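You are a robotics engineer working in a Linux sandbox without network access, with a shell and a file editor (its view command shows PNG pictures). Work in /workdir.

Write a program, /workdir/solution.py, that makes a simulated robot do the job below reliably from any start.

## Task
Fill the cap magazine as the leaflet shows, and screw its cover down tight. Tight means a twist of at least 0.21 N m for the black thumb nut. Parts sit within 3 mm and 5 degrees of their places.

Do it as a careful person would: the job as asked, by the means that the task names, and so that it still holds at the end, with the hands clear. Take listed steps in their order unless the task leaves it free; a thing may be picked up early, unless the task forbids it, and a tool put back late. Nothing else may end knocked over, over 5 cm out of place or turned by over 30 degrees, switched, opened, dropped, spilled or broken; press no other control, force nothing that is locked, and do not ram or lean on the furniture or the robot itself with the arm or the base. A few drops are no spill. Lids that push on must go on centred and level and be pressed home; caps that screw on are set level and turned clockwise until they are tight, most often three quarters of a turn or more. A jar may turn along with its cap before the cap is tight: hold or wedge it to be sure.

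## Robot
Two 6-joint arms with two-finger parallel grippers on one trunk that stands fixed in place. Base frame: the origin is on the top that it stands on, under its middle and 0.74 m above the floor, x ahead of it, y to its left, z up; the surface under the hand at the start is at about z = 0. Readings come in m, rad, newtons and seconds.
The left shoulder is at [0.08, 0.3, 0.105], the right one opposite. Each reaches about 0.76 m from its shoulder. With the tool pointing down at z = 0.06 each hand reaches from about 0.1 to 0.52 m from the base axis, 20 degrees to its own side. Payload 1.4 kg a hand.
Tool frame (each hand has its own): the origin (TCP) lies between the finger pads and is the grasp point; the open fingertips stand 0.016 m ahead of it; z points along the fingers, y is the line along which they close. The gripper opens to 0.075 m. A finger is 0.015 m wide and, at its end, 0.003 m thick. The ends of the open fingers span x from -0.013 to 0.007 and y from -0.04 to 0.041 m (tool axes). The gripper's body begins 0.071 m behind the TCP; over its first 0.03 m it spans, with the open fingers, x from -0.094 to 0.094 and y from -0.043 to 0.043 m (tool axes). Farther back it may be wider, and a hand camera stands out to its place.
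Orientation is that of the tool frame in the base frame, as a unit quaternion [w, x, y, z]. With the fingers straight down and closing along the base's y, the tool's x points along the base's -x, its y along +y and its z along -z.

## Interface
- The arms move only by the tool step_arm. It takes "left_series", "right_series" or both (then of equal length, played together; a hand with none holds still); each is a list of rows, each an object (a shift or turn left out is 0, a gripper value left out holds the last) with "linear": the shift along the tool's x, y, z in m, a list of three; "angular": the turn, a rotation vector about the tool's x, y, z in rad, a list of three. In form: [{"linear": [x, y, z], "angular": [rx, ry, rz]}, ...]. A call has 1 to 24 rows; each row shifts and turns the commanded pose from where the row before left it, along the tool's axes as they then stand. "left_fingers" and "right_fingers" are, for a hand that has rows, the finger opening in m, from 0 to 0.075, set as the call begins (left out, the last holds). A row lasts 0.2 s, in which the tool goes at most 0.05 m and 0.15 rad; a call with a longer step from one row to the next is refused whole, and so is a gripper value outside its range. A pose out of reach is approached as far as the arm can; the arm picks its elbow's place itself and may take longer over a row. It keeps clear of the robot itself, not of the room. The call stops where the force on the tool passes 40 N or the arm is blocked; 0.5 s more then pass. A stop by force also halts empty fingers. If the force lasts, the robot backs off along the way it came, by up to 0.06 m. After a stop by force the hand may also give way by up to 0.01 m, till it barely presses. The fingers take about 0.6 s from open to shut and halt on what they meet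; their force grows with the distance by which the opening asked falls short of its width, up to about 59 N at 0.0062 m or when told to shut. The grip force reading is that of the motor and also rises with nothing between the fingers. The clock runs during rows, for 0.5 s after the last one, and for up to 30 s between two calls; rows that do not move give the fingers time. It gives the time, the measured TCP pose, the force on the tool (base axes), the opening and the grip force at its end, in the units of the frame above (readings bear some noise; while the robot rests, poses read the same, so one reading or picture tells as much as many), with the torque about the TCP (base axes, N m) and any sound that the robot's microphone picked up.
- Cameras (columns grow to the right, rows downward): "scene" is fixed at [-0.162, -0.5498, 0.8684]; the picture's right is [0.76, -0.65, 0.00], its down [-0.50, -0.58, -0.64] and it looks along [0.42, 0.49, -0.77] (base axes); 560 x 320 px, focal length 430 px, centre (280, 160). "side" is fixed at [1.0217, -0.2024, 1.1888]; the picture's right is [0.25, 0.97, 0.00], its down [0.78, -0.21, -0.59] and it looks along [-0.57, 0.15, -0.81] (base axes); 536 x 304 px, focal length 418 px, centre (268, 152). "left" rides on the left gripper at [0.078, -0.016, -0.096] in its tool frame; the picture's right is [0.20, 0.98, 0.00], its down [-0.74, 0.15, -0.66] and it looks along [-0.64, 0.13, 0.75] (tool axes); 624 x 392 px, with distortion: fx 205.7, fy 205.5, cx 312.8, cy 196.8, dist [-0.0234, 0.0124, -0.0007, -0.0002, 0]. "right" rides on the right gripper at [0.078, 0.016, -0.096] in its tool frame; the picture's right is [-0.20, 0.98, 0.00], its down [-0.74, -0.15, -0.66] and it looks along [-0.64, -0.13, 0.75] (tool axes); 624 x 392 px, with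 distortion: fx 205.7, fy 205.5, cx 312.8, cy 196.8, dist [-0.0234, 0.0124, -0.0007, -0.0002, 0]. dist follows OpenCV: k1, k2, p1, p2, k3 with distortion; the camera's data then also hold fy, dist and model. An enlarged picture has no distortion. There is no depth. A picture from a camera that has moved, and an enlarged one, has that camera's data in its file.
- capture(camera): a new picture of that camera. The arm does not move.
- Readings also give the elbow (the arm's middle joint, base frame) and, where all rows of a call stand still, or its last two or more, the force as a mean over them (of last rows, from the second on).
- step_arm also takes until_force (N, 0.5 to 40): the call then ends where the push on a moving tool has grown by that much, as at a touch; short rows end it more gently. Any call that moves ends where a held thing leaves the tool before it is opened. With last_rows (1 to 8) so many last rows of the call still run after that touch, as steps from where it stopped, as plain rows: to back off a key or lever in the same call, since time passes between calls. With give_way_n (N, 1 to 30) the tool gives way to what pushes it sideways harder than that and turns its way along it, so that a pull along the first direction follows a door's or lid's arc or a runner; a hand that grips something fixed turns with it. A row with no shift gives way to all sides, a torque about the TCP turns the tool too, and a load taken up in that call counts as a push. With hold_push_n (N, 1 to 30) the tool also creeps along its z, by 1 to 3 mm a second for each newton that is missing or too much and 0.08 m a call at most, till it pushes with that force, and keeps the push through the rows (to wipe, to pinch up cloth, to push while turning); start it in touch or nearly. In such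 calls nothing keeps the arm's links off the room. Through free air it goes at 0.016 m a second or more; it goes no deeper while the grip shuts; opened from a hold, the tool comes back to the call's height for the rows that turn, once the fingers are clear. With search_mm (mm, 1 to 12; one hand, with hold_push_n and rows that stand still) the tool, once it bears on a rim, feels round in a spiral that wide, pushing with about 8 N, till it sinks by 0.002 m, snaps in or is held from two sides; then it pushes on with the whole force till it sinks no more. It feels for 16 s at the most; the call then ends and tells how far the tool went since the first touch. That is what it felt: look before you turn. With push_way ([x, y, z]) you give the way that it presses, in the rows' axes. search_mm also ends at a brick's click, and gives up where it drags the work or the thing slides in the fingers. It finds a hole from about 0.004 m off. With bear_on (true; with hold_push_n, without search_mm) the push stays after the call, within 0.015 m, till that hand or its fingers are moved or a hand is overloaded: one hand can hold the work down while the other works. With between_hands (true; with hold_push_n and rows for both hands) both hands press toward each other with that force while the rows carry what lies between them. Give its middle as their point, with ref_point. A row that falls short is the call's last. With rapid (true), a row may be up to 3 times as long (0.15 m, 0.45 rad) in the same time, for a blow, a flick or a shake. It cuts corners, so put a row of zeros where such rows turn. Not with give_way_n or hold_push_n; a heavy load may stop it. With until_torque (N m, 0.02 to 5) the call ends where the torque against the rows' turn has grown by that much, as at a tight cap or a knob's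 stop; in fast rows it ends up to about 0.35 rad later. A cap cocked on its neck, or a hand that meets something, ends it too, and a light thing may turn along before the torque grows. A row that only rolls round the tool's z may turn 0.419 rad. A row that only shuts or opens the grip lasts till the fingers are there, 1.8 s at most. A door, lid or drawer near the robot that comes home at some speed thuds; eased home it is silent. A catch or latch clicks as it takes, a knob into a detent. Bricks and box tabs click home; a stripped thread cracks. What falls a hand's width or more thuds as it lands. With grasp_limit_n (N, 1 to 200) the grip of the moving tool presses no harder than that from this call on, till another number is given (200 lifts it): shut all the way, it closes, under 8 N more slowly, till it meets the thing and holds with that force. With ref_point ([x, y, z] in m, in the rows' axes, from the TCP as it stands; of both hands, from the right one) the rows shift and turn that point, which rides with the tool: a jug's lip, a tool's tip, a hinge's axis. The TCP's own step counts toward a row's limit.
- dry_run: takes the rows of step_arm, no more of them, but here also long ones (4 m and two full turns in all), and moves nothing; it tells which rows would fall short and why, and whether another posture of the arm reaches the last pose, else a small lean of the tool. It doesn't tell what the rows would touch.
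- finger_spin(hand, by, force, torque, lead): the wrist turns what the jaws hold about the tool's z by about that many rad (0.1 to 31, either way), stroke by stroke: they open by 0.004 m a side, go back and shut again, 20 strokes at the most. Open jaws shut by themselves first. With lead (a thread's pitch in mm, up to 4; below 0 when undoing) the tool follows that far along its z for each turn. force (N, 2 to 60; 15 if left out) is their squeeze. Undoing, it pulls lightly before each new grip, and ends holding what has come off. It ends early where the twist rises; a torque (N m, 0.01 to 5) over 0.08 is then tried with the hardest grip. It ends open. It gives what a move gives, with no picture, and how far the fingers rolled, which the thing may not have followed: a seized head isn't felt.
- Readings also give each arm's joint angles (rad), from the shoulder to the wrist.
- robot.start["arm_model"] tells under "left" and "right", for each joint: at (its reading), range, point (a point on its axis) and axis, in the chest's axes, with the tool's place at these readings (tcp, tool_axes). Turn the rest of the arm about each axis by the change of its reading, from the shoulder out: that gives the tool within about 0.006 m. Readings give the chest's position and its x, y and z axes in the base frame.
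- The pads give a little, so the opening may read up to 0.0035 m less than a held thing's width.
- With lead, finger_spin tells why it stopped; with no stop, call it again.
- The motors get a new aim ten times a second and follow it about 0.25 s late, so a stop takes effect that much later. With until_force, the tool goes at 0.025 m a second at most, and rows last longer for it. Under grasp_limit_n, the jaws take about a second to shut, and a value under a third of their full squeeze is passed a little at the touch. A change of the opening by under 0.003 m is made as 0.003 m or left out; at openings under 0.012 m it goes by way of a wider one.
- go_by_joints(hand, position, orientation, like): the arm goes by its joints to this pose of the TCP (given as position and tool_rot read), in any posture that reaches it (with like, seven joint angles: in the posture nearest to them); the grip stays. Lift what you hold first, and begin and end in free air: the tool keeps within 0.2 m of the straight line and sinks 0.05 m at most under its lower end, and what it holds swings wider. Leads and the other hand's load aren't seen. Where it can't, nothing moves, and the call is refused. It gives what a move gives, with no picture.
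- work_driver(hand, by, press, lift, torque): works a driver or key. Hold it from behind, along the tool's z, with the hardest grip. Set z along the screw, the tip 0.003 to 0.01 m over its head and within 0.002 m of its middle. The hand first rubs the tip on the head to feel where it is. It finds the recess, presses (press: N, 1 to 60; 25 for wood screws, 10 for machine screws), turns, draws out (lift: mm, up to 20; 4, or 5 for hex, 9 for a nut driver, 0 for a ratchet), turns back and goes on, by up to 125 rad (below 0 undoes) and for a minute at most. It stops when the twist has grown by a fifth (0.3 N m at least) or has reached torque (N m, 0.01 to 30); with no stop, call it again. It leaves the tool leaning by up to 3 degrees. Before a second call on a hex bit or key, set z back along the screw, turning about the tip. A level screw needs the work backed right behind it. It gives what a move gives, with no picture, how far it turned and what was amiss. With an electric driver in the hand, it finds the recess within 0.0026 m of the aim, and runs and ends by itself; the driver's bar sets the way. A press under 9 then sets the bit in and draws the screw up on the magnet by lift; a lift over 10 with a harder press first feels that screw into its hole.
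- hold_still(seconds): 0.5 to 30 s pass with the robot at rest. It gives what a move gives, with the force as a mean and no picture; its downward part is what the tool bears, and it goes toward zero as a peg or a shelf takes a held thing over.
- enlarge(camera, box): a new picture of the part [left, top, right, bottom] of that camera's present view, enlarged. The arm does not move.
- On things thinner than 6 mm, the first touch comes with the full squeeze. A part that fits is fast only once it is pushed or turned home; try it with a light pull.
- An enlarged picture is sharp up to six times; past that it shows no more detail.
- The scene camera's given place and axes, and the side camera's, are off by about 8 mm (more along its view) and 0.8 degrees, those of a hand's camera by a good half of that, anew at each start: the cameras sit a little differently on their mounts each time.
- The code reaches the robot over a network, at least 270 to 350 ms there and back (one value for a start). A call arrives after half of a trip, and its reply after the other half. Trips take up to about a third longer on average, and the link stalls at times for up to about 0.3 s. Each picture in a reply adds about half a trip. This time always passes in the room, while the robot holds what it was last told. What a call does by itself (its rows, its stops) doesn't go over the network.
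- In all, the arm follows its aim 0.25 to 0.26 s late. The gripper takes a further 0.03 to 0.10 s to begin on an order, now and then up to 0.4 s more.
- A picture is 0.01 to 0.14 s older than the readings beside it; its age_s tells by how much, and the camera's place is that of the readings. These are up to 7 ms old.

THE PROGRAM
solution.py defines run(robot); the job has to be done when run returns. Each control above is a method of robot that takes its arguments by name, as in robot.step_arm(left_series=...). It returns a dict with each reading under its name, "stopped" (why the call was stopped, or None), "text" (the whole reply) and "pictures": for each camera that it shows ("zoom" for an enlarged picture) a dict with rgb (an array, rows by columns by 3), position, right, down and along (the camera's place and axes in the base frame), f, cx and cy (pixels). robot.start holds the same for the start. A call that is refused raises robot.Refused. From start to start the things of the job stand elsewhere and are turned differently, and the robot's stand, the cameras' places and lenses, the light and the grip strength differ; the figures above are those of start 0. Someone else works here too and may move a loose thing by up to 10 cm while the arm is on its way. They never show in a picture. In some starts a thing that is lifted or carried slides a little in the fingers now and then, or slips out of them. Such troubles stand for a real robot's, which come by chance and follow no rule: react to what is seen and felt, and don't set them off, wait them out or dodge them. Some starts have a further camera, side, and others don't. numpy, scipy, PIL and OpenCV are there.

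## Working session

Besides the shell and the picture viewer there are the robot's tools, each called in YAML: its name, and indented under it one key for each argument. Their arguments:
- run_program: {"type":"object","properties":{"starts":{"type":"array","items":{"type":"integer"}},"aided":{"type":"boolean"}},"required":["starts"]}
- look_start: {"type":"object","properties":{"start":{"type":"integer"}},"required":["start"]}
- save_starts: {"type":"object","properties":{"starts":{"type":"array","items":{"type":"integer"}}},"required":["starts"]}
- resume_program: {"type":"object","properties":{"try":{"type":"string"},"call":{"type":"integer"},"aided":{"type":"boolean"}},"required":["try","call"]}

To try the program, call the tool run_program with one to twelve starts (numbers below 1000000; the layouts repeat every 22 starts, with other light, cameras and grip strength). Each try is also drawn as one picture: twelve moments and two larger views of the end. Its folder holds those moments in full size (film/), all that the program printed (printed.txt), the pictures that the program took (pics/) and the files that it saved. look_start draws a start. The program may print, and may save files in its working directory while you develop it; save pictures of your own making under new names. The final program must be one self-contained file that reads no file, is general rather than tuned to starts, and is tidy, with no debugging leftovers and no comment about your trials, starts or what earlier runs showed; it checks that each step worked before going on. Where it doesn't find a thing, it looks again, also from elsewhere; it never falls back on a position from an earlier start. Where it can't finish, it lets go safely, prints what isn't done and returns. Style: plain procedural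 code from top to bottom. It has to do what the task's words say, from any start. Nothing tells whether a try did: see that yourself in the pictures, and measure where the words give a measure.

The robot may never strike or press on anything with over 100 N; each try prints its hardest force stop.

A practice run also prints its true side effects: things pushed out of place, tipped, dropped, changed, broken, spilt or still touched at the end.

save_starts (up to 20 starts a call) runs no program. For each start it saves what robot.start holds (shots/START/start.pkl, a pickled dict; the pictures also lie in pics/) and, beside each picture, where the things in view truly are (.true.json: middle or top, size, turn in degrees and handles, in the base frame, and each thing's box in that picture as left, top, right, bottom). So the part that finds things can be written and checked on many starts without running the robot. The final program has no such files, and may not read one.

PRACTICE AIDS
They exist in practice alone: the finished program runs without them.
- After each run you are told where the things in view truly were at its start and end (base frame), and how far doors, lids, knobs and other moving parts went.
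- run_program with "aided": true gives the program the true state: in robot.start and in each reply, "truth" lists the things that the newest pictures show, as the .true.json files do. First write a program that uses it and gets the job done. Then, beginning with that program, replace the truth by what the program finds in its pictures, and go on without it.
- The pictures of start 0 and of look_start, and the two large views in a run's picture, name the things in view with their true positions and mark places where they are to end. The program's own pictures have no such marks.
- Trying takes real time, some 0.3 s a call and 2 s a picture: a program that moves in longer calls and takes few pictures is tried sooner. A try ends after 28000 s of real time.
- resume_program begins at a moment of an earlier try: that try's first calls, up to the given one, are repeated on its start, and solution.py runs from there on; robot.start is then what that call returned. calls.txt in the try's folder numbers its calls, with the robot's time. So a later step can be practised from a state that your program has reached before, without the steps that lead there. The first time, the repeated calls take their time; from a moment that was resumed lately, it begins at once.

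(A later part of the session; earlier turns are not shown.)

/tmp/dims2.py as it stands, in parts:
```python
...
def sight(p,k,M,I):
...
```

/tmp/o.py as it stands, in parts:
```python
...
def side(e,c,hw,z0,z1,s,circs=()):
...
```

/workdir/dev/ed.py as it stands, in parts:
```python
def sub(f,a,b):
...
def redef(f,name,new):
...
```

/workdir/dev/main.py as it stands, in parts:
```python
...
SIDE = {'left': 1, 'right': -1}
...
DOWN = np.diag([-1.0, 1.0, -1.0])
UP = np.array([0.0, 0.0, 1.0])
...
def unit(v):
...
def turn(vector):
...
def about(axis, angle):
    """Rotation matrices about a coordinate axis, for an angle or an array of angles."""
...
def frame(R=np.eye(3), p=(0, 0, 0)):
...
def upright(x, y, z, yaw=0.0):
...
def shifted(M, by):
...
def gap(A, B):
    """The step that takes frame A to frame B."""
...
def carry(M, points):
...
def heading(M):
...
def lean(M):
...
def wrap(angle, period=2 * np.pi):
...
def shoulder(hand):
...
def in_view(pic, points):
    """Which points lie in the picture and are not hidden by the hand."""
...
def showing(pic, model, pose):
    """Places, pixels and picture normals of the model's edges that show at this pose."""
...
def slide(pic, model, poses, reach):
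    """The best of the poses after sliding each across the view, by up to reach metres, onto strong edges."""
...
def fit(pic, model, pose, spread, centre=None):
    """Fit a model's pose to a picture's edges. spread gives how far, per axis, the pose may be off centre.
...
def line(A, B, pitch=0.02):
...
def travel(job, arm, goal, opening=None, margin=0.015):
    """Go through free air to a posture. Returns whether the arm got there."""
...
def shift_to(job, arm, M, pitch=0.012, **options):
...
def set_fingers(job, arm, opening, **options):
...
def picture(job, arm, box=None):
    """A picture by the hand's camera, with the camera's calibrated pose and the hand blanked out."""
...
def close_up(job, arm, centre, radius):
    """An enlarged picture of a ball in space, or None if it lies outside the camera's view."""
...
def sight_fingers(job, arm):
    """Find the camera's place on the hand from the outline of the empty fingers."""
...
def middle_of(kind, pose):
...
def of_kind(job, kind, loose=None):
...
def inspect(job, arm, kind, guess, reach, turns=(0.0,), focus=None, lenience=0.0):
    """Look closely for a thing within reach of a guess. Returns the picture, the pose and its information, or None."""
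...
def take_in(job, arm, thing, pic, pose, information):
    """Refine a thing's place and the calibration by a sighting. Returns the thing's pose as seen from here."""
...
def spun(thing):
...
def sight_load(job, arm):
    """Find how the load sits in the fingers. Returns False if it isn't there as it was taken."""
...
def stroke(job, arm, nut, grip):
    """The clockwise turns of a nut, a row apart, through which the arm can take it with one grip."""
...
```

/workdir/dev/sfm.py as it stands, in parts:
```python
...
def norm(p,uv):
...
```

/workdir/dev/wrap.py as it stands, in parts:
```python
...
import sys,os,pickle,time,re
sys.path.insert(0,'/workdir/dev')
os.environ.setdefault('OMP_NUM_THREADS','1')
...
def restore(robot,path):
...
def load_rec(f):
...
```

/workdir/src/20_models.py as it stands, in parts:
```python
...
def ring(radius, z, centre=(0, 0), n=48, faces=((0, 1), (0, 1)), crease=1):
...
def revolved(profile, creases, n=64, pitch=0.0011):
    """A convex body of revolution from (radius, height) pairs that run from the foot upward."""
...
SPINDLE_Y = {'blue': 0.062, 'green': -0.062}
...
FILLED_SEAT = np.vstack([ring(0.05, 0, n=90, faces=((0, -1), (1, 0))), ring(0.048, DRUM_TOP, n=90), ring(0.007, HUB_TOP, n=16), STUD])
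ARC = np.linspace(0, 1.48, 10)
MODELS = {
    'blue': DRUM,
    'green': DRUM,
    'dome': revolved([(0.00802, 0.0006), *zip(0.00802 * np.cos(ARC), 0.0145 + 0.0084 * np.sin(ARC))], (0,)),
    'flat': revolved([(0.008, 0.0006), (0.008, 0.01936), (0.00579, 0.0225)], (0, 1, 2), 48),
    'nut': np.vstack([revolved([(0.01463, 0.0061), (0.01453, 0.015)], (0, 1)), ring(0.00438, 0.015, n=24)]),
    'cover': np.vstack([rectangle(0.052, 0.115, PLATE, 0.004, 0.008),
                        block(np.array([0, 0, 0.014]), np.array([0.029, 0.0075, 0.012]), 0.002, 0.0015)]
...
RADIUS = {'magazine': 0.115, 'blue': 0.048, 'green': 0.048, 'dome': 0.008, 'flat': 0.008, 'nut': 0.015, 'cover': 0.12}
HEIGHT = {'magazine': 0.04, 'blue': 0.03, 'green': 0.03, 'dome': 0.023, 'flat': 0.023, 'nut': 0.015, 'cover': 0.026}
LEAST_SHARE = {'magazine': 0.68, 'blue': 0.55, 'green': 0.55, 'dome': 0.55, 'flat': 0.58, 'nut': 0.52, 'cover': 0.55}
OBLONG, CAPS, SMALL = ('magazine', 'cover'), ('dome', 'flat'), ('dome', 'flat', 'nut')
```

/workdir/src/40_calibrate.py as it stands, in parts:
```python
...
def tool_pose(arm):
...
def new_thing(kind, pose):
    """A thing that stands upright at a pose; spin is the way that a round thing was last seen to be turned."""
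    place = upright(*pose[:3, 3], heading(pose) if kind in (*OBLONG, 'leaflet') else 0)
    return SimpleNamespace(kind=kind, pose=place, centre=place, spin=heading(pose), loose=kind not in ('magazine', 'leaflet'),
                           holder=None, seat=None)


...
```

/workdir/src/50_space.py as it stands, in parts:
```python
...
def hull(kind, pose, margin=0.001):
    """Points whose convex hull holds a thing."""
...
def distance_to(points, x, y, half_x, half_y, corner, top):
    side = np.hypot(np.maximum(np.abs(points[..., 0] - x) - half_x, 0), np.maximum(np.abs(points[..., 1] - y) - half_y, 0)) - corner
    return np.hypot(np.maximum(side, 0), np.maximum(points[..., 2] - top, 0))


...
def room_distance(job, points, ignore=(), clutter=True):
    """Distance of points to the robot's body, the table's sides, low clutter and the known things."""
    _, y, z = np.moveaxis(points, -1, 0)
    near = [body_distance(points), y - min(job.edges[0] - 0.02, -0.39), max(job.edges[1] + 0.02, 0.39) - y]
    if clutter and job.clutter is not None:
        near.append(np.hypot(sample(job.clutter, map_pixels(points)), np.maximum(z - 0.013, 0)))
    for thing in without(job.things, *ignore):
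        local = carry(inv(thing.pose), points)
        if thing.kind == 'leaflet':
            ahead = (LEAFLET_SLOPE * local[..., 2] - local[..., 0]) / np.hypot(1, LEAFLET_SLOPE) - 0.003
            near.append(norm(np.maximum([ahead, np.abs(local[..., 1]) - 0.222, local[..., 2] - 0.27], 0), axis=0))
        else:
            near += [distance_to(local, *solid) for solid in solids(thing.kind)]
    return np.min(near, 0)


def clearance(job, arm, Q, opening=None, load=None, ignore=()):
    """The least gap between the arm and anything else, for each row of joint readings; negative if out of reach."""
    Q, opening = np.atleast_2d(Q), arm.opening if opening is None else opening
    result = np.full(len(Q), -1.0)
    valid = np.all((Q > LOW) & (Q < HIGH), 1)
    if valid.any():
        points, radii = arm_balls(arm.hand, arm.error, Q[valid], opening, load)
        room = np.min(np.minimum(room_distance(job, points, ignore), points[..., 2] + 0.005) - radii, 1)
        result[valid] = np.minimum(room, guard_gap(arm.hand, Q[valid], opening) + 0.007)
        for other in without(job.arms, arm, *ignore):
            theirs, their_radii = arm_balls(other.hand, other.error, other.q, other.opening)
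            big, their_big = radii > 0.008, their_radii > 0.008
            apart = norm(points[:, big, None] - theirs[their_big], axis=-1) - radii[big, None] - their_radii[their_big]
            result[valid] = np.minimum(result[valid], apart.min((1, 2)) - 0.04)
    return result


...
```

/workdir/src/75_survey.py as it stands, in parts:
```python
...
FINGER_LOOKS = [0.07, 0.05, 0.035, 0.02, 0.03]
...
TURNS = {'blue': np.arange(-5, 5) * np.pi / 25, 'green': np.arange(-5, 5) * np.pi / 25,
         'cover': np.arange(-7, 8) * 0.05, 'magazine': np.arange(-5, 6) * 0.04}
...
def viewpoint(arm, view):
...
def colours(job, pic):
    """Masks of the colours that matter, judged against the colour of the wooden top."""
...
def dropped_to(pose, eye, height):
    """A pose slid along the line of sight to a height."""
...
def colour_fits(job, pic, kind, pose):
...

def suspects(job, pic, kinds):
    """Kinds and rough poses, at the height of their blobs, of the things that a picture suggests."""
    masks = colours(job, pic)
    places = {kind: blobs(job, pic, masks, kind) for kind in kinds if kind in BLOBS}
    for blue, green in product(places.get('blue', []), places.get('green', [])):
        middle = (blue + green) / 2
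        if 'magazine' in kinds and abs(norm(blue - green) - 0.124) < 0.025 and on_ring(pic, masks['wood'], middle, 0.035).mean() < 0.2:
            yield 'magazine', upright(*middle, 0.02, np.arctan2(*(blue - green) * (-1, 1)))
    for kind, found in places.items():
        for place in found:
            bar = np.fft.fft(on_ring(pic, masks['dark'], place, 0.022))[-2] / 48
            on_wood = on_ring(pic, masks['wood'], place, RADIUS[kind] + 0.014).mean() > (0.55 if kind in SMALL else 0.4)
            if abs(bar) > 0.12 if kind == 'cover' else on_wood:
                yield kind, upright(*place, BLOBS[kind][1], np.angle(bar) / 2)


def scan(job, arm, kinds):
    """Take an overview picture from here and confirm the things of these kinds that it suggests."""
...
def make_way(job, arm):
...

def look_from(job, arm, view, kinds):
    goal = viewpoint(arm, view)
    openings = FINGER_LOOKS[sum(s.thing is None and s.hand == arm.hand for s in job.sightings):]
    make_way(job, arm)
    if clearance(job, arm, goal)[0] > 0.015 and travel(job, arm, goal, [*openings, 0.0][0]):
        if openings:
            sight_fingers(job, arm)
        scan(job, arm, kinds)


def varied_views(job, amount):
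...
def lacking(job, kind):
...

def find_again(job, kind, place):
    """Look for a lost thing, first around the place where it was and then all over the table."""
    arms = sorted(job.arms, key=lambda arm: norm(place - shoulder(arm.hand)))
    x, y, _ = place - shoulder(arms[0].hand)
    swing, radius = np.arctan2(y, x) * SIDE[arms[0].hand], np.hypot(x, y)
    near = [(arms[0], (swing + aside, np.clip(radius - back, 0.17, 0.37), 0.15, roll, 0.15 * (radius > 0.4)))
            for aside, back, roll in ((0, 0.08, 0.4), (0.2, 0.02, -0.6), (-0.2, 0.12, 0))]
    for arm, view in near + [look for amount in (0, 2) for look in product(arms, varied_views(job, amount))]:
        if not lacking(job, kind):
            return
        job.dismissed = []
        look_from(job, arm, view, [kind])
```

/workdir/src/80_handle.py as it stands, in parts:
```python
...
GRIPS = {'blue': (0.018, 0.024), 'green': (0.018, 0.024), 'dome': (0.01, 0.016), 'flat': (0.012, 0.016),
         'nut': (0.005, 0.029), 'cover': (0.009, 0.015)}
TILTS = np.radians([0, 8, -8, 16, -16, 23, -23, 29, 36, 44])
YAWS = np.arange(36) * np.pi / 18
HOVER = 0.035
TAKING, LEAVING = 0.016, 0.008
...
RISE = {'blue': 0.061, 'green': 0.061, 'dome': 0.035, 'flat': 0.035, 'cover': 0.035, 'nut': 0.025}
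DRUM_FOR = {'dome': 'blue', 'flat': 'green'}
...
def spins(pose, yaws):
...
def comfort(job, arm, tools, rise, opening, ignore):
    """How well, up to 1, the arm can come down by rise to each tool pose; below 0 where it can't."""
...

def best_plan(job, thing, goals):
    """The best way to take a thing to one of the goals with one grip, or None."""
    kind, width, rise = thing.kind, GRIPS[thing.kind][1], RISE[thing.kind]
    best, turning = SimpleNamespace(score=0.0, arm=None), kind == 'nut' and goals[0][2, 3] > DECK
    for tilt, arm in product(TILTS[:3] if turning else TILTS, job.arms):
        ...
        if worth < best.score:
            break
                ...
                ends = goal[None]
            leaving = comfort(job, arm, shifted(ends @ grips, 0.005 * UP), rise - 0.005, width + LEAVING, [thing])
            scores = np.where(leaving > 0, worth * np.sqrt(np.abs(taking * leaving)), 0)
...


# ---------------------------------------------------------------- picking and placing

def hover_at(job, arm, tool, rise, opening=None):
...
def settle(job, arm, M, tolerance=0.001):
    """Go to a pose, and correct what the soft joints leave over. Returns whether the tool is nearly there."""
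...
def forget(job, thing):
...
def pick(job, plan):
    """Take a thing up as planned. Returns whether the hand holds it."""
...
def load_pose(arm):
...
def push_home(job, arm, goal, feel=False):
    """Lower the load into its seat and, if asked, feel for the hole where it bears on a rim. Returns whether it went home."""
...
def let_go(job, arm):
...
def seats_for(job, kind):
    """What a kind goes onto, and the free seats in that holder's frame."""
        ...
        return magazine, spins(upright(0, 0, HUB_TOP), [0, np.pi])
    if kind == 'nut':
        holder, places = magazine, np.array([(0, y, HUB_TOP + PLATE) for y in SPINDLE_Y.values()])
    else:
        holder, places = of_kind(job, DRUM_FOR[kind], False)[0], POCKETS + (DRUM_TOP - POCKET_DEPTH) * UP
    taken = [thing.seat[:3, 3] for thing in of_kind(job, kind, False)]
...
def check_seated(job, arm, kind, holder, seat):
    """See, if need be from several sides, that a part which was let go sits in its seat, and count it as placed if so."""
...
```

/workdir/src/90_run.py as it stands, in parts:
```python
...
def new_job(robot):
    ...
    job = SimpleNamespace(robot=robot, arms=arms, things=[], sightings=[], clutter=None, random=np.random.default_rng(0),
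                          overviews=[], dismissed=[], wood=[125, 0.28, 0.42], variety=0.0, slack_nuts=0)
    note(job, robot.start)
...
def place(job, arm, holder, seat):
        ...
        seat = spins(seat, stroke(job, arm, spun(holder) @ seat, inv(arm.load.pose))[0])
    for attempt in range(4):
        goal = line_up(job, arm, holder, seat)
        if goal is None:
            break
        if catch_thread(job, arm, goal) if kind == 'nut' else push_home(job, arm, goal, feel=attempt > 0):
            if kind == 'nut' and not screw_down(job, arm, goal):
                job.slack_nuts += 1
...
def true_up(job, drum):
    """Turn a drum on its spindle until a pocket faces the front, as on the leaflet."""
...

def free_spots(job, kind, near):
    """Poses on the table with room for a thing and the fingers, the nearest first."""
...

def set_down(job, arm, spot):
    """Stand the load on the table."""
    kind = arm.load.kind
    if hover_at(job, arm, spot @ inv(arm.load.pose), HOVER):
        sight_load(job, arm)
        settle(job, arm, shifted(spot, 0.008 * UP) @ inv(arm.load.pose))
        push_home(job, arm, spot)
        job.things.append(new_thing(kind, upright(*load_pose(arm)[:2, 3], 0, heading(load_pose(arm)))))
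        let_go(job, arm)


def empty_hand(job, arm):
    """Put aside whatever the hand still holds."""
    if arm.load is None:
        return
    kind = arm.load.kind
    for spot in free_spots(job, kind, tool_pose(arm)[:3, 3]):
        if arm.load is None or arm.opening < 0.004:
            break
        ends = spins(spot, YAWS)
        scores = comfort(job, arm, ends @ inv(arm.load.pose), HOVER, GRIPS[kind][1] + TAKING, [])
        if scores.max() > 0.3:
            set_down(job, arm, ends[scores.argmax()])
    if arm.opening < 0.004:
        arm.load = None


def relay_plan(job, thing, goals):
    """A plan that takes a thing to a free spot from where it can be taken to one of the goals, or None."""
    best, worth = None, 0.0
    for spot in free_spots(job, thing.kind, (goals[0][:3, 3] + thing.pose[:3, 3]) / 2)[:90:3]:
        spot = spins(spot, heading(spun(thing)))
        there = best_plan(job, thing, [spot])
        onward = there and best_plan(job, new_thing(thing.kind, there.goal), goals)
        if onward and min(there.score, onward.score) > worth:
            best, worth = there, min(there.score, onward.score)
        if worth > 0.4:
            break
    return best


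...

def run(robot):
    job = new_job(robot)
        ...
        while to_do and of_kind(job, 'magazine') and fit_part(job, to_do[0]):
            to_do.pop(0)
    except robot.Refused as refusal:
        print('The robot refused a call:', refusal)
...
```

```bash
cd /workdir && cat > src/77_fallen.py <<'E'
# ---------------------------------------------------------------- things that were moved or have fallen

def lowest(kind, pose):
    return hull(kind, pose, 0)[:, 2].min()


def toppled(thing):
    return thing.kind in SMALL and lean(thing.pose) > 0.3


def about_middle(kind, R, middle):
    return frame(R, middle) @ frame(p=-HEIGHT[kind] / 2 * UP)


def tumbles(kind, yaw):
    """Groups of rotations that a fallen thing may have."""
    around = np.arange(16) * np.pi / 8
    if kind in SMALL:
        leans = (0.6, np.pi / 2, 2.2) if kind in CAPS else (np.pi / 2,)
        return np.concatenate([about(1, [0, np.pi])] + [about(2, around) @ about(1, a) for a in leans])[:, None]
    leans = [turn(a * about(2, around[::2])[:, 0]) for a in (0.2, 0.45)]
    return np.concatenate([[np.eye(3)], *leans])[:, None] @ about(2, yaw + TURNS[kind][::2])


def shrunk(pic, by):
    images = {key: cv2.resize(pic[key], None, fx=1 / by, fy=1 / by, interpolation=cv2.INTER_AREA) for key in ('rgb', 'free')}
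    return dict(images, pose=pic['pose'], **{key: pic[key] / by for key in ('f', 'cx', 'cy')})


def merit(pic, kind, guess, pose, share):
    """How good a fit is, by the edges that match, by how likely a thing is to lie so, and by its agreement with the guess."""
    low = lowest(kind, pose)
    unsteady = abs(np.sin(2 * lean(pose))) * (kind in SMALL and low < 0.02)
    likely = np.interp(low, (-0.02, -0.006, 0.06, 0.08), (0.5, 1, 1, 0.5)) * (1 - 0.3 * unsteady)
    return share * len(showing(pic, MODELS[kind], pose)[0]) ** 0.25 * likely * (1.05 if pose[:3, 2] @ guess[:3, 2] > 0.95 else 1)


def match_fallen(pic, kind, guess):
    """Fit a thing that may be turned any way and lie at any height on the line of sight. Returns its pose and share."""
    eye, model, spread = pic['pose'][:3, 3], MODELS[kind], [0.02] * 3 + [0.3] * 3
    middles = np.array([dropped_to(frame(p=middle_of(kind, guess)), eye, z)[:3, 3] for z in (0.01, 0.03, 0.052)])
    size, reach = (16, 0.008) if kind in SMALL else (80, 0.025)
    small = shrunk(pic, max(1, pic['f'] * RADIUS[kind] / norm(middles[0] - eye) / size))
    groups = [about_middle(kind, R[:, None], middles).reshape(-1, 4, 4) for R in tumbles(kind, heading(guess))]
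    rough = [fit(small, model, slide(small, model, poses, reach), spread)[::2] for poses in [[guess], *groups]]
    rough = rough[:2] + sorted(rough[2:], key=lambda result: -merit(small, kind, guess, *result))[:7]
    flips = [np.eye(4), frame(about(0, np.pi), HEIGHT[kind] * UP)][:1 + (kind in SMALL)]
    starts = [slide(pic, model, [guess], reach)] + [fit(small, model, pose @ flip, spread)[0] for pose, _ in rough for flip in flips]
    return max((fit(pic, model, start, spread)[::2] for start in starts), key=lambda result: merit(pic, kind, guess, *result))


def at_rest(job, kind, pose, eye, ignore):
    """Where a thing nearly stands or lies on bare wood, make it do so exactly."""
    off = wrap(lean(pose), np.pi / 2)
    level = about_middle(kind, turn(-off * unit(np.cross(UP, pose[:3, 2]))) @ pose[:3, :3], middle_of(kind, pose))
    level = dropped_to(level, eye, level[2, 3] - lowest(kind, level))
    bare = room_distance(job, middle_of(kind, level)[None] * (1, 1, 0), ignore)[0] > 0
    return level if bare and abs(off) < (0.35 if kind in SMALL else 0.05) and lowest(kind, pose) < 0.014 else pose


def inspect_fallen(job, arm, kind, guess, ignore=()):
    pic = close_up(job, arm, middle_of(kind, guess), 1.1 * max(RADIUS[kind], 0.013) + 0.015)
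    if pic is None:
        return None
    pose, share = match_fallen(pic, kind, guess)
    if share < LEAST_SHARE[kind] + 0.05 or (kind in SMALL and colour_fits(job, pic, kind, pose) < 0.35):
        return None
    return at_rest(job, kind, pose, pic['pose'][:3, 3], ignore)


def lying_thing(kind, pose):
    """A thing at any pose; unless it stands on the table, it is of no use to the calibration."""
    thing = new_thing(kind, pose)
    if lean(pose) > 0.001 or abs(pose[2, 3]) > 0.001:
        thing.pose, thing.fallen = pose, True
    return thing


def seek(job, arm, kind, place):
    """Take an overview picture from here, and check the blobs nearest to a place until a lost thing is found."""
    pic = picture(job, arm)
    eye, known = pic['pose'][:3, 3], [middle_of(t.kind, t.pose) for t in job.things if t.kind in (kind, *SMALL)]
    for _, blob in sorted(suspects(job, pic, [kind], True), key=lambda suspect: norm(suspect[1][:2, 3] - place[:2]))[:8]:
        if kind in SMALL and any(norm(np.cross(middle - eye, unit(blob[:3, 3] - eye))) < 0.009 for middle in known):
            continue
        guess = about_middle(kind, blob[:3, :3], dropped_to(blob, eye, HEIGHT[kind] / 2)[:3, 3])
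        pose = inspect_fallen(job, arm, kind, guess)
        if pose is not None and not any(norm(middle_of(kind, pose) - other) < 0.012 for other in known + job.phantoms):
            job.things.append(lying_thing(kind, pose))
            return


def find_again(job, kind, place):
    """Look for a lost thing, first around the place where it was and then all over the table."""
    arms = sorted(job.arms, key=lambda arm: norm(place - shoulder(arm.hand)))
    x, y, _ = place - shoulder(arms[0].hand)
    swing, radius = np.arctan2(y, x) * SIDE[arms[0].hand], np.hypot(x, y)
    near = [(arms[0], (swing + aside, np.clip(radius - back, 0.17, 0.37), 0.15, roll, 0.15 * (radius > 0.4)))
            for aside, back, roll in ((0, 0.08, 0.4), (0.2, 0.02, -0.6), (-0.2, 0.12, 0), (0, -0.1, 0.9))]
    for arm, view in near + [look for amount in (0, 2) for look in product(arms, varied_views(job, amount))]:
        if not lacking(job, kind):
            return
        if go_to_view(job, arm, view):
            seek(job, arm, kind, place)
E
cat > /tmp/e.py <<'E'
import sys;sys.path.insert(0,'/workdir/dev')
from ed import *
s=open('/workdir/src/75_survey.py').read();s=s[:s.index('\n\ndef find_again')];open('/workdir/src/75_survey.py','w').write(s)
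redef('75_survey.py','look_from','''
def go_to_view(job, arm, view, opening=0.0):
    goal = viewpoint(arm, view)
    make_way(job, arm)
    return clearance(job, arm, goal)[0] > 0.015 and travel(job, arm, goal, opening)


def look_from(job, arm, view, kinds):
    openings = FINGER_LOOKS[sum(s.thing is None and s.hand == arm.hand for s in job.sightings):]
    if go_to_view(job, arm, view, *openings[:1]):
        if openings:
            sight_fingers(job, arm)
        scan(job, arm, kinds)
''')
sub('75_survey.py','def suspects(job, pic, kinds):','def suspects(job, pic, kinds, anywhere=False):')
sub('75_survey.py','''    masks = colours(job, pic)
    places = {kind''','''    masks = colours(job, pic)
    if anywhere:
        masks['grey'] *= 1 - masks['dark']
    places = {kind''')
sub('75_survey.py',"if kind == 'cover' else on_wood:","if kind == 'cover' else on_wood or anywhere:")
sub('20_models.py','''ARC = np.linspace(0, 1.48, 10)
''','''ARC = np.linspace(0, 1.48, 10)
UNDERSIDE = ((0, -1), (0, -1))
HOLLOW = ring(0.00615, 0, n=40, faces=UNDERSIDE)
''')
sub('20_models.py',"""    'dome': revolved([(0.00802, 0.0006), *zip(0.00802 * np.cos(ARC), 0.0145 + 0.0084 * np.sin(ARC))], (0,)),
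    'flat': revolved([(0.008, 0.0006), (0.008, 0.01936), (0.00579, 0.0225)], (0, 1, 2), 48),
    'nut': np.vstack([revolved([(0.01463, 0.0061), (0.01453, 0.015)], (0, 1)), ring(0.00438, 0.015, n=24)]),
""","""    'dome': np.vstack([revolved([(0.00802, 0.0006), *zip(0.00802 * np.cos(ARC), 0.0145 + 0.0084 * np.sin(ARC))], (0,)), HOLLOW]),
    'flat': np.vstack([revolved([(0.008, 0.0006), (0.008, 0.01936), (0.00579, 0.0225)], (0, 1, 2), 48), HOLLOW]),
    'nut': np.vstack([revolved([(0.01463, 0.0061), (0.01453, 0.015)], (0, 1)), ring(0.00438, 0.015, n=24),
                      ring(0.0073, 0, n=32, faces=UNDERSIDE), ring(0.0044, 0, n=24, faces=UNDERSIDE)]),
""")
sub('40_calibrate.py','holder=None, seat=None)','fallen=False, holder=None, seat=None)')
sub('50_space.py','np.maximum(points[..., 2] - top, 0))','np.maximum(np.maximum(points[..., 2] - top, -0.04 - points[..., 2]), 0))')
sub('50_space.py','points[..., 2] + 0.005) - radii','points[..., 2] + np.where(radii < 0.008, 0.005, 0)) - radii')
sub('50_space.py','z - 0.013, 0)','z - 0.011, 0)')
redef('80_handle.py','grip_of','''
def fingertips(place, yaw, tilt):
    """The tool pose that has the fingertips at a place, closing level and leaning about that line."""
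    return frame(about(2, yaw) @ about(1, -tilt) @ DOWN, place) @ frame(p=(0, 0, -0.0155))


def grip_of(kind, tilt):
    """The tool's pose in the frame of the thing that it holds."""
    return fingertips((GRIPS[kind][0] + 0.006 * np.sin(abs(tilt))) * UP, 0, tilt)
''')
sub('80_handle.py','''# ---------------------------------------------------------------- picking and placing
''','''def free_spots(job, kind, near, ignore=()):
    """Poses on the table with room for a thing and the fingers, the nearest first."""
    places = np.array(list(product(np.arange(0.14, 0.5, 0.03), np.arange(-0.6, 0.61, 0.03), [0.0])))
    places = places[room_distance(job, places + 0.004 * UP, ignore) > RADIUS[kind] + 0.025]
    return frame(p=places[np.argsort(norm(places - near, axis=1))])


def relay_plan(job, thing, goals):
    """A plan that takes a thing to a free spot from where it can be taken to one of the goals, or None."""
    best, worth = None, 0.0
    for spot in free_spots(job, thing.kind, (goals[0][:3, 3] + thing.pose[:3, 3]) / 2)[:90:3]:
        there = best_plan(job, thing, [spins(spot, heading(spun(thing)))])
        onward = there and best_plan(job, new_thing(thing.kind, there.goal), goals)
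        if onward and min(there.score, onward.score) > worth:
            best, worth = there, min(there.score, onward.score)
        if worth > 0.4:
            break
    return best


def parking(job, arm, kind, grip, spots, ignore=()):
    """The score and the pose of the best way to leave a thing on one of the spots; a small one may also lie down."""
    poses = fingertips((0, 0, 0), 0, TIPPING) @ inv(grip)
    leans = np.array([lean(pose) for pose in poses])
    worths = np.maximum(1 - leans / 0.4, 0.3 * (1 - np.abs(leans - np.pi / 2) / 0.4) * (kind in SMALL))
    best, goal = 0.0, None
    for k in np.argsort(-worths)[:3]:
        ends = (spots[:, None] @ spins(np.eye(4), YAWS) @ shifted(poses[k], -lowest(kind, poses[k]) * UP)).reshape(-1, 4, 4)
        # A lying thing is best taken again with its foot pointing away from the arm's base.
        inward = np.sum(unit(ends[:, :2, 3] - shoulder(arm.hand)[:2]) * ends[:, :2, 2], 1)
        scores = worths[k] * (1 - 0.3 * inward) * np.maximum(comfort(job, arm, ends @ grip, HOVER, GRIPS[kind][1] + LEAVING, ignore), 0)
        if scores.max() > best:
            best, goal = scores.max(), ends[scores.argmax()]
    return best, goal


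def tipping_plan(job, thing):
    """A plan that takes a toppled part with the hand leaning one way, to put it down leaning the other way, or None."""
    kind, (x, y, z) = thing.kind, thing.pose[:3, 2]
    yaws = np.arctan2(y, x) + (YAWS if z < -0.97 else YAWS[::18])
    place = carry(thing.pose, [(0, 0, 0.0095 if kind == 'nut' else 0.0115)])[0] - 0.001 * UP
    spots, best = free_spots(job, kind, place, [thing])[:24:6], None
    for arm, tilt in product(job.arms, TIPPING[::2]):
        tools = fingertips(place, yaws, tilt)
        taking = comfort(job, arm, tools, HOVER, GRIPS[kind][1] + TAKING, [thing])
        for k in [k for k in np.argsort(-taking)[:2] if taking[k] > 0]:
            grip = inv(thing.pose) @ tools[k]
            score, goal = parking(job, arm, kind, grip, spots, [thing])
            if score * taking[k] ** 0.5 > (best.score if best else 0):
                best = SimpleNamespace(score=score * taking[k] ** 0.5, thing=thing, arm=arm, grip=grip, goal=goal)
    return best


# ---------------------------------------------------------------- picking and placing
''')
sub('80_handle.py','''YAWS = np''','''TIPPING = np.radians(np.arange(-40, 41, 4))
YAWS = np''')
redef('80_handle.py','grasp','''
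def sight_part(job, arm, thing, reach):
    """Look at a thing from close by. Returns its pose as seen from here, or None."""
    if thing.fallen:
        pose = inspect_fallen(job, arm, thing.kind, thing.pose, [thing])
        if pose is not None:
            thing.pose, thing.spin = pose, heading(pose)
        return pose
    found = inspect(job, arm, thing.kind, spun(thing), reach, (0.0,) if thing.kind in SMALL else np.arange(-2, 3) * 0.05)
    return found and take_in(job, arm, thing, *found)


def shifted_like(kind, planned, seen):
    """The planned pose of a thing moved to where it is seen, and turned with it if it is long and lies level."""
    long = 1 if kind == 'cover' else 2
    a, b = complex(*planned[:2, long]), complex(*seen[:2, long])
    return about_middle(kind, about(2, np.angle(b / a) if abs(a) > 0.5 else 0) @ planned[:3, :3], middle_of(kind, seen))


def grasp(job, plan):
    """Come down on a thing as planned, looking twice, and shut the fingers. Returns whether it got that far."""
    arm, thing, kind = plan.arm, plan.thing, plan.thing.kind
    pose = planned = spun(thing)
    middle = middle_of(kind, planned)
    make_way(job, arm)
    if not hover_at(job, arm, planned @ plan.grip, HOVER, GRIPS[kind][1] + TAKING):
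        return False
    for reach, rise in ((0.012, 0.02), (0.005, 0.0)):
        seen = sight_part(job, arm, thing, reach)
        # A thing that was missed here before and then found again from elsewhere is merely hidden from this side.
        if seen is None and thing.loose and rise > 0 and not any(norm(middle - place) < 0.01 for place in job.missed):
            job.missed.append(middle)
            forget(job, thing)
            return False
        if seen is not None and seen[:3, 2] @ planned[:3, 2] < 0.9:
            return False
        pose = pose if seen is None else shifted_like(kind, planned, seen)
        if not settle(job, arm, shifted(pose @ plan.grip, rise * UP)) and rise == 0:
            shift_to(job, arm, shifted(tool_pose(arm), HOVER * UP))
            return False
    set_fingers(job, arm, 0.0)
    if arm.opening < 0.004 and seen is None:
        job.phantoms.append(middle)
    arm.load = SimpleNamespace(kind=kind, pose=inv(tool_pose(arm)) @ pose)
    arm.load.pose[1, 3] = 0
    return True
''')
s=open('/workdir/src/90_run.py').read();a=s.index('def free_spots');b=s.index('def run(robot)')
s=s[:a]+'''def set_down(job, arm, spot):
    """Leave the load on the table."""
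    kind = arm.load.kind
    if hover_at(job, arm, spot @ inv(arm.load.pose), HOVER):
        if sight_load(job, arm):
            settle(job, arm, shifted(spot, 0.008 * UP) @ inv(arm.load.pose))
        push_home(job, arm, spot)
        if lean(spot) < 0.05:
            job.things.append(new_thing(kind, upright(*load_pose(arm)[:2, 3], 0, heading(load_pose(arm)))))
        let_go(job, arm)


def empty_hand(job, arm):
    """Put aside whatever the hand still holds."""
    for k in range(0, 96, 12):
        if arm.load is None or arm.opening < 0.004:
            arm.load = None
            return
        spots = free_spots(job, arm.load.kind, tool_pose(arm)[:3, 3])[k:k + 24:4]
        spot = parking(job, arm, arm.load.kind, inv(arm.load.pose), spots)[1] if len(spots) else None
        if spot is not None:
            set_down(job, arm, spot)


def next_plan(job, kind, goals):
    """A plan for a loose part, a fallen or hard one first, and whether it leads straight to a goal."""
    loose = of_kind(job, kind, True)
    for parts in ([part for part in loose if part.fallen], [part for part in loose if not part.fallen]):
        plans = list(filter(None, (best_plan(job, part, goals) for part in parts if not toppled(part))))
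        if plans:
            return min(plans, key=lambda plan: plan.score), True
        for part in parts:
            plan = tipping_plan(job, part) if toppled(part) else relay_plan(job, part, goals)
            if plan:
                return plan, False
    return None, False


def fell_home(job, kind, holder, seats):
    """Whether a part that slipped from the fingers has dropped right into a seat."""
    for part, seat in product(of_kind(job, kind, True), seats):
        step = gap(spun(holder) @ seat, part.pose)
        if kind != 'nut' and norm(step[:3]) < 0.007 and lean(part.pose) < 0.15:
            forget(job, part)
            arm = min(job.arms, key=lambda arm: norm(tool_pose(arm)[:3, 3] - part.pose[:3, 3]))
            if check_seated(job, arm, kind, holder, spins(seat, 0 if kind not in SPINDLE_Y else wrap(step[5], 2 * np.pi / 5))):
                return True
            job.things.append(part)
    return False


def fit_part(job, kind):
    """Put one more part of a kind in its place; after a mishap look for it again and try another way."""
    holder, seats = seats_for(job, kind)
    last_place = holder.pose[:3, 3]
    for attempt in range(12):
        job.variety = min(0.2 * attempt, 0.8)
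        if attempt or not of_kind(job, kind, True):
            find_again(job, kind, last_place)
        if fell_home(job, kind, holder, seats):
            return True
        plan, direct = next_plan(job, kind, spun(holder) @ seats)
        if plan is None:
            return False
        arm = plan.arm
        if pick(job, plan):
            if direct and place(job, arm, holder, inv(spun(holder)) @ plan.goal):
                return True
            if not direct and not toppled(plan.thing):
                set_down(job, arm, plan.goal)
        empty_hand(job, arm)
        last_place = tool_pose(arm)[:3, 3]
        if arm.load is not None:
            return False
    return False


'''+s[b:]
open('/workdir/src/90_run.py','w').write(s)
sub('90_run.py','''            to_do.pop(0)
''','''            kind = to_do.pop(0)
            if kind in (*SPINDLE_Y, *CAPS):
                true_up(job, of_kind(job, DRUM_FOR.get(kind, kind), False)[0])
''')
sub('90_run.py','dismissed=[], wood','dismissed=[], missed=[], phantoms=[], wood')
sub('90_run.py','''    if kind == 'nut':
        seat = spins(seat, stroke(job, arm, spun(holder) @ seat, inv(arm.load.pose))[0])
    for attempt in range(4):
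''','''    for attempt in range(4):
        if kind == 'nut':
            seat = spins(seat, stroke(job, arm, spun(holder) @ seat, inv(arm.load.pose))[0])
        elif kind in CAPS:
            seat = spins(seat, YAWS[leaving_comfort(job, arm, kind, spins(spun(holder) @ seat, YAWS) @ inv(arm.load.pose), []).argmax()])
''')
sub('80_handle.py',"leaving = comfort(job, arm, shifted(ends @ grips, 0.005 * UP), rise - 0.005, width + LEAVING, [thing])","leaving = leaving_comfort(job, arm, kind, ends @ grips, [thing])")
sub('80_handle.py',"kind, width, rise = thing.kind, GRIPS[thing.kind][1], RISE[thing.kind]","kind, width = thing.kind, GRIPS[thing.kind][1]")
sub('80_handle.py','''def best_plan(''','''def leaving_comfort(job, arm, kind, tools, ignore):
    return comfort(job, arm, shifted(tools, 0.005 * UP), RISE[kind] - 0.005, GRIPS[kind][1] + LEAVING, ignore)


def best_plan(''')
E
python3 /tmp/e.py && python3 dev/build.py && cat > /tmp/t.py <<'E'
import sys;sys.path.insert(0,'/workdir/dev')
from wrap import *
import glob
for s in map(int,sys.argv[1:]):
  job=restore(None,f'/workdir/runs/028_start{s}/ck_2.pkl');job.things=[t for t in job.things if not(t.loose and t.kind in SMALL)]
  for f in sorted(glob.glob(f'/workdir/runs/028_start{s}/rec/*.pkl')):
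    r=pickle.load(open(f,'rb'))
    if r['what']=='over': ov=load_rec(f);continue
    r=load_rec(f);t=r['truth'];c=np.array(t['centre'])+r['off'];kind=r['kind'];pic=r['pic']
    if not in_view(pic,c[None])[0]: continue
    eye=ov['pic']['pose'][:3,3];B=sorted(suspects(job,ov['pic'],[kind],True),key=lambda x:norm(x[1][:2,3]-ov['at'][:2]))
    d=[norm(np.cross(c-eye,unit(b[:3,3]-eye))) for _,b in B];name=f"{s}/{r['n']} {kind[0]}{t['centre'][2]*1e3:.0f}"
    if not d or min(d)>(.016 if kind in SMALL else .035): print(name,'NOBLOB',end=' | ');continue
    k=int(np.argmin(d));blob=B[k][1];main.close_up=lambda *a:pic
    pose=inspect_fallen(job,None,kind,about_middle(kind,blob[:3,:3],dropped_to(blob,eye,HEIGHT[kind]/2)[:3,3]),of_kind(job,kind))
    if pose is None: print(name,'NONE',end=' | ');continue
    e=middle_of(kind,pose)-c
    if lean(pose)>.001 or abs(e[2])>.002 or k>3: print(name,f"#{k} L{np.degrees(lean(pose)):.0f} dz{e[2]*1e3:.0f}",end=' | ')
E
OMP_NUM_THREADS=1 timeout 550 python3 /tmp/t.py 0 15 > /tmp/o1.txt 2>&1 & OMP_NUM_THREADS=1 timeout 550 python3 /tmp/t.py 16 5; wait; cat /tmp/o1.txt
```

```text
Traceback (most recent call last):
  File "/tmp/t.py", line 5, in <module>
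    job=restore(None,f'/workdir/runs/028_start{s}/ck_2.pkl');job.things=[t for t in job.things if not(t.loose and t.kind in SMALL)]
  File "/workdir/dev/wrap.py", line 37, in restore
    job,n=pickle.load(open(path,'rb'));job.robot=Proxy(robot);Proxy.n=n
                                                 ~~~~~^^^^^^^
  File "/workdir/dev/wrap.py", line 18, in __init__
    def __init__(s,r): s.r=r;s.start=r.start;s.Refused=r.Refused
                                     ^^^^^^^
AttributeError: 'NoneType' object has no attribute 'start'Traceback (most recent call last):
  File "/tmp/t.py", line 5, in <module>
    job=restore(None,f'/workdir/runs/028_start{s}/ck_2.pkl');job.things=[t for t in job.things if not(t.loose and t.kind in SMALL)]
  File "/workdir/dev/wrap.py", line 37, in restore
    job,n=pickle.load(open(path,'rb'));job.robot=Proxy(robot);Proxy.n=n
                                                 ~~~~~^^^^^^^
  File "/workdir/dev/wrap.py", line 18, in __init__
    def __init__(s,r): s.r=r;s.start=r.start;s.Refused=r.Refused
                                     ^^^^^^^
AttributeError: 'NoneType' object has no attribute 'start'
```

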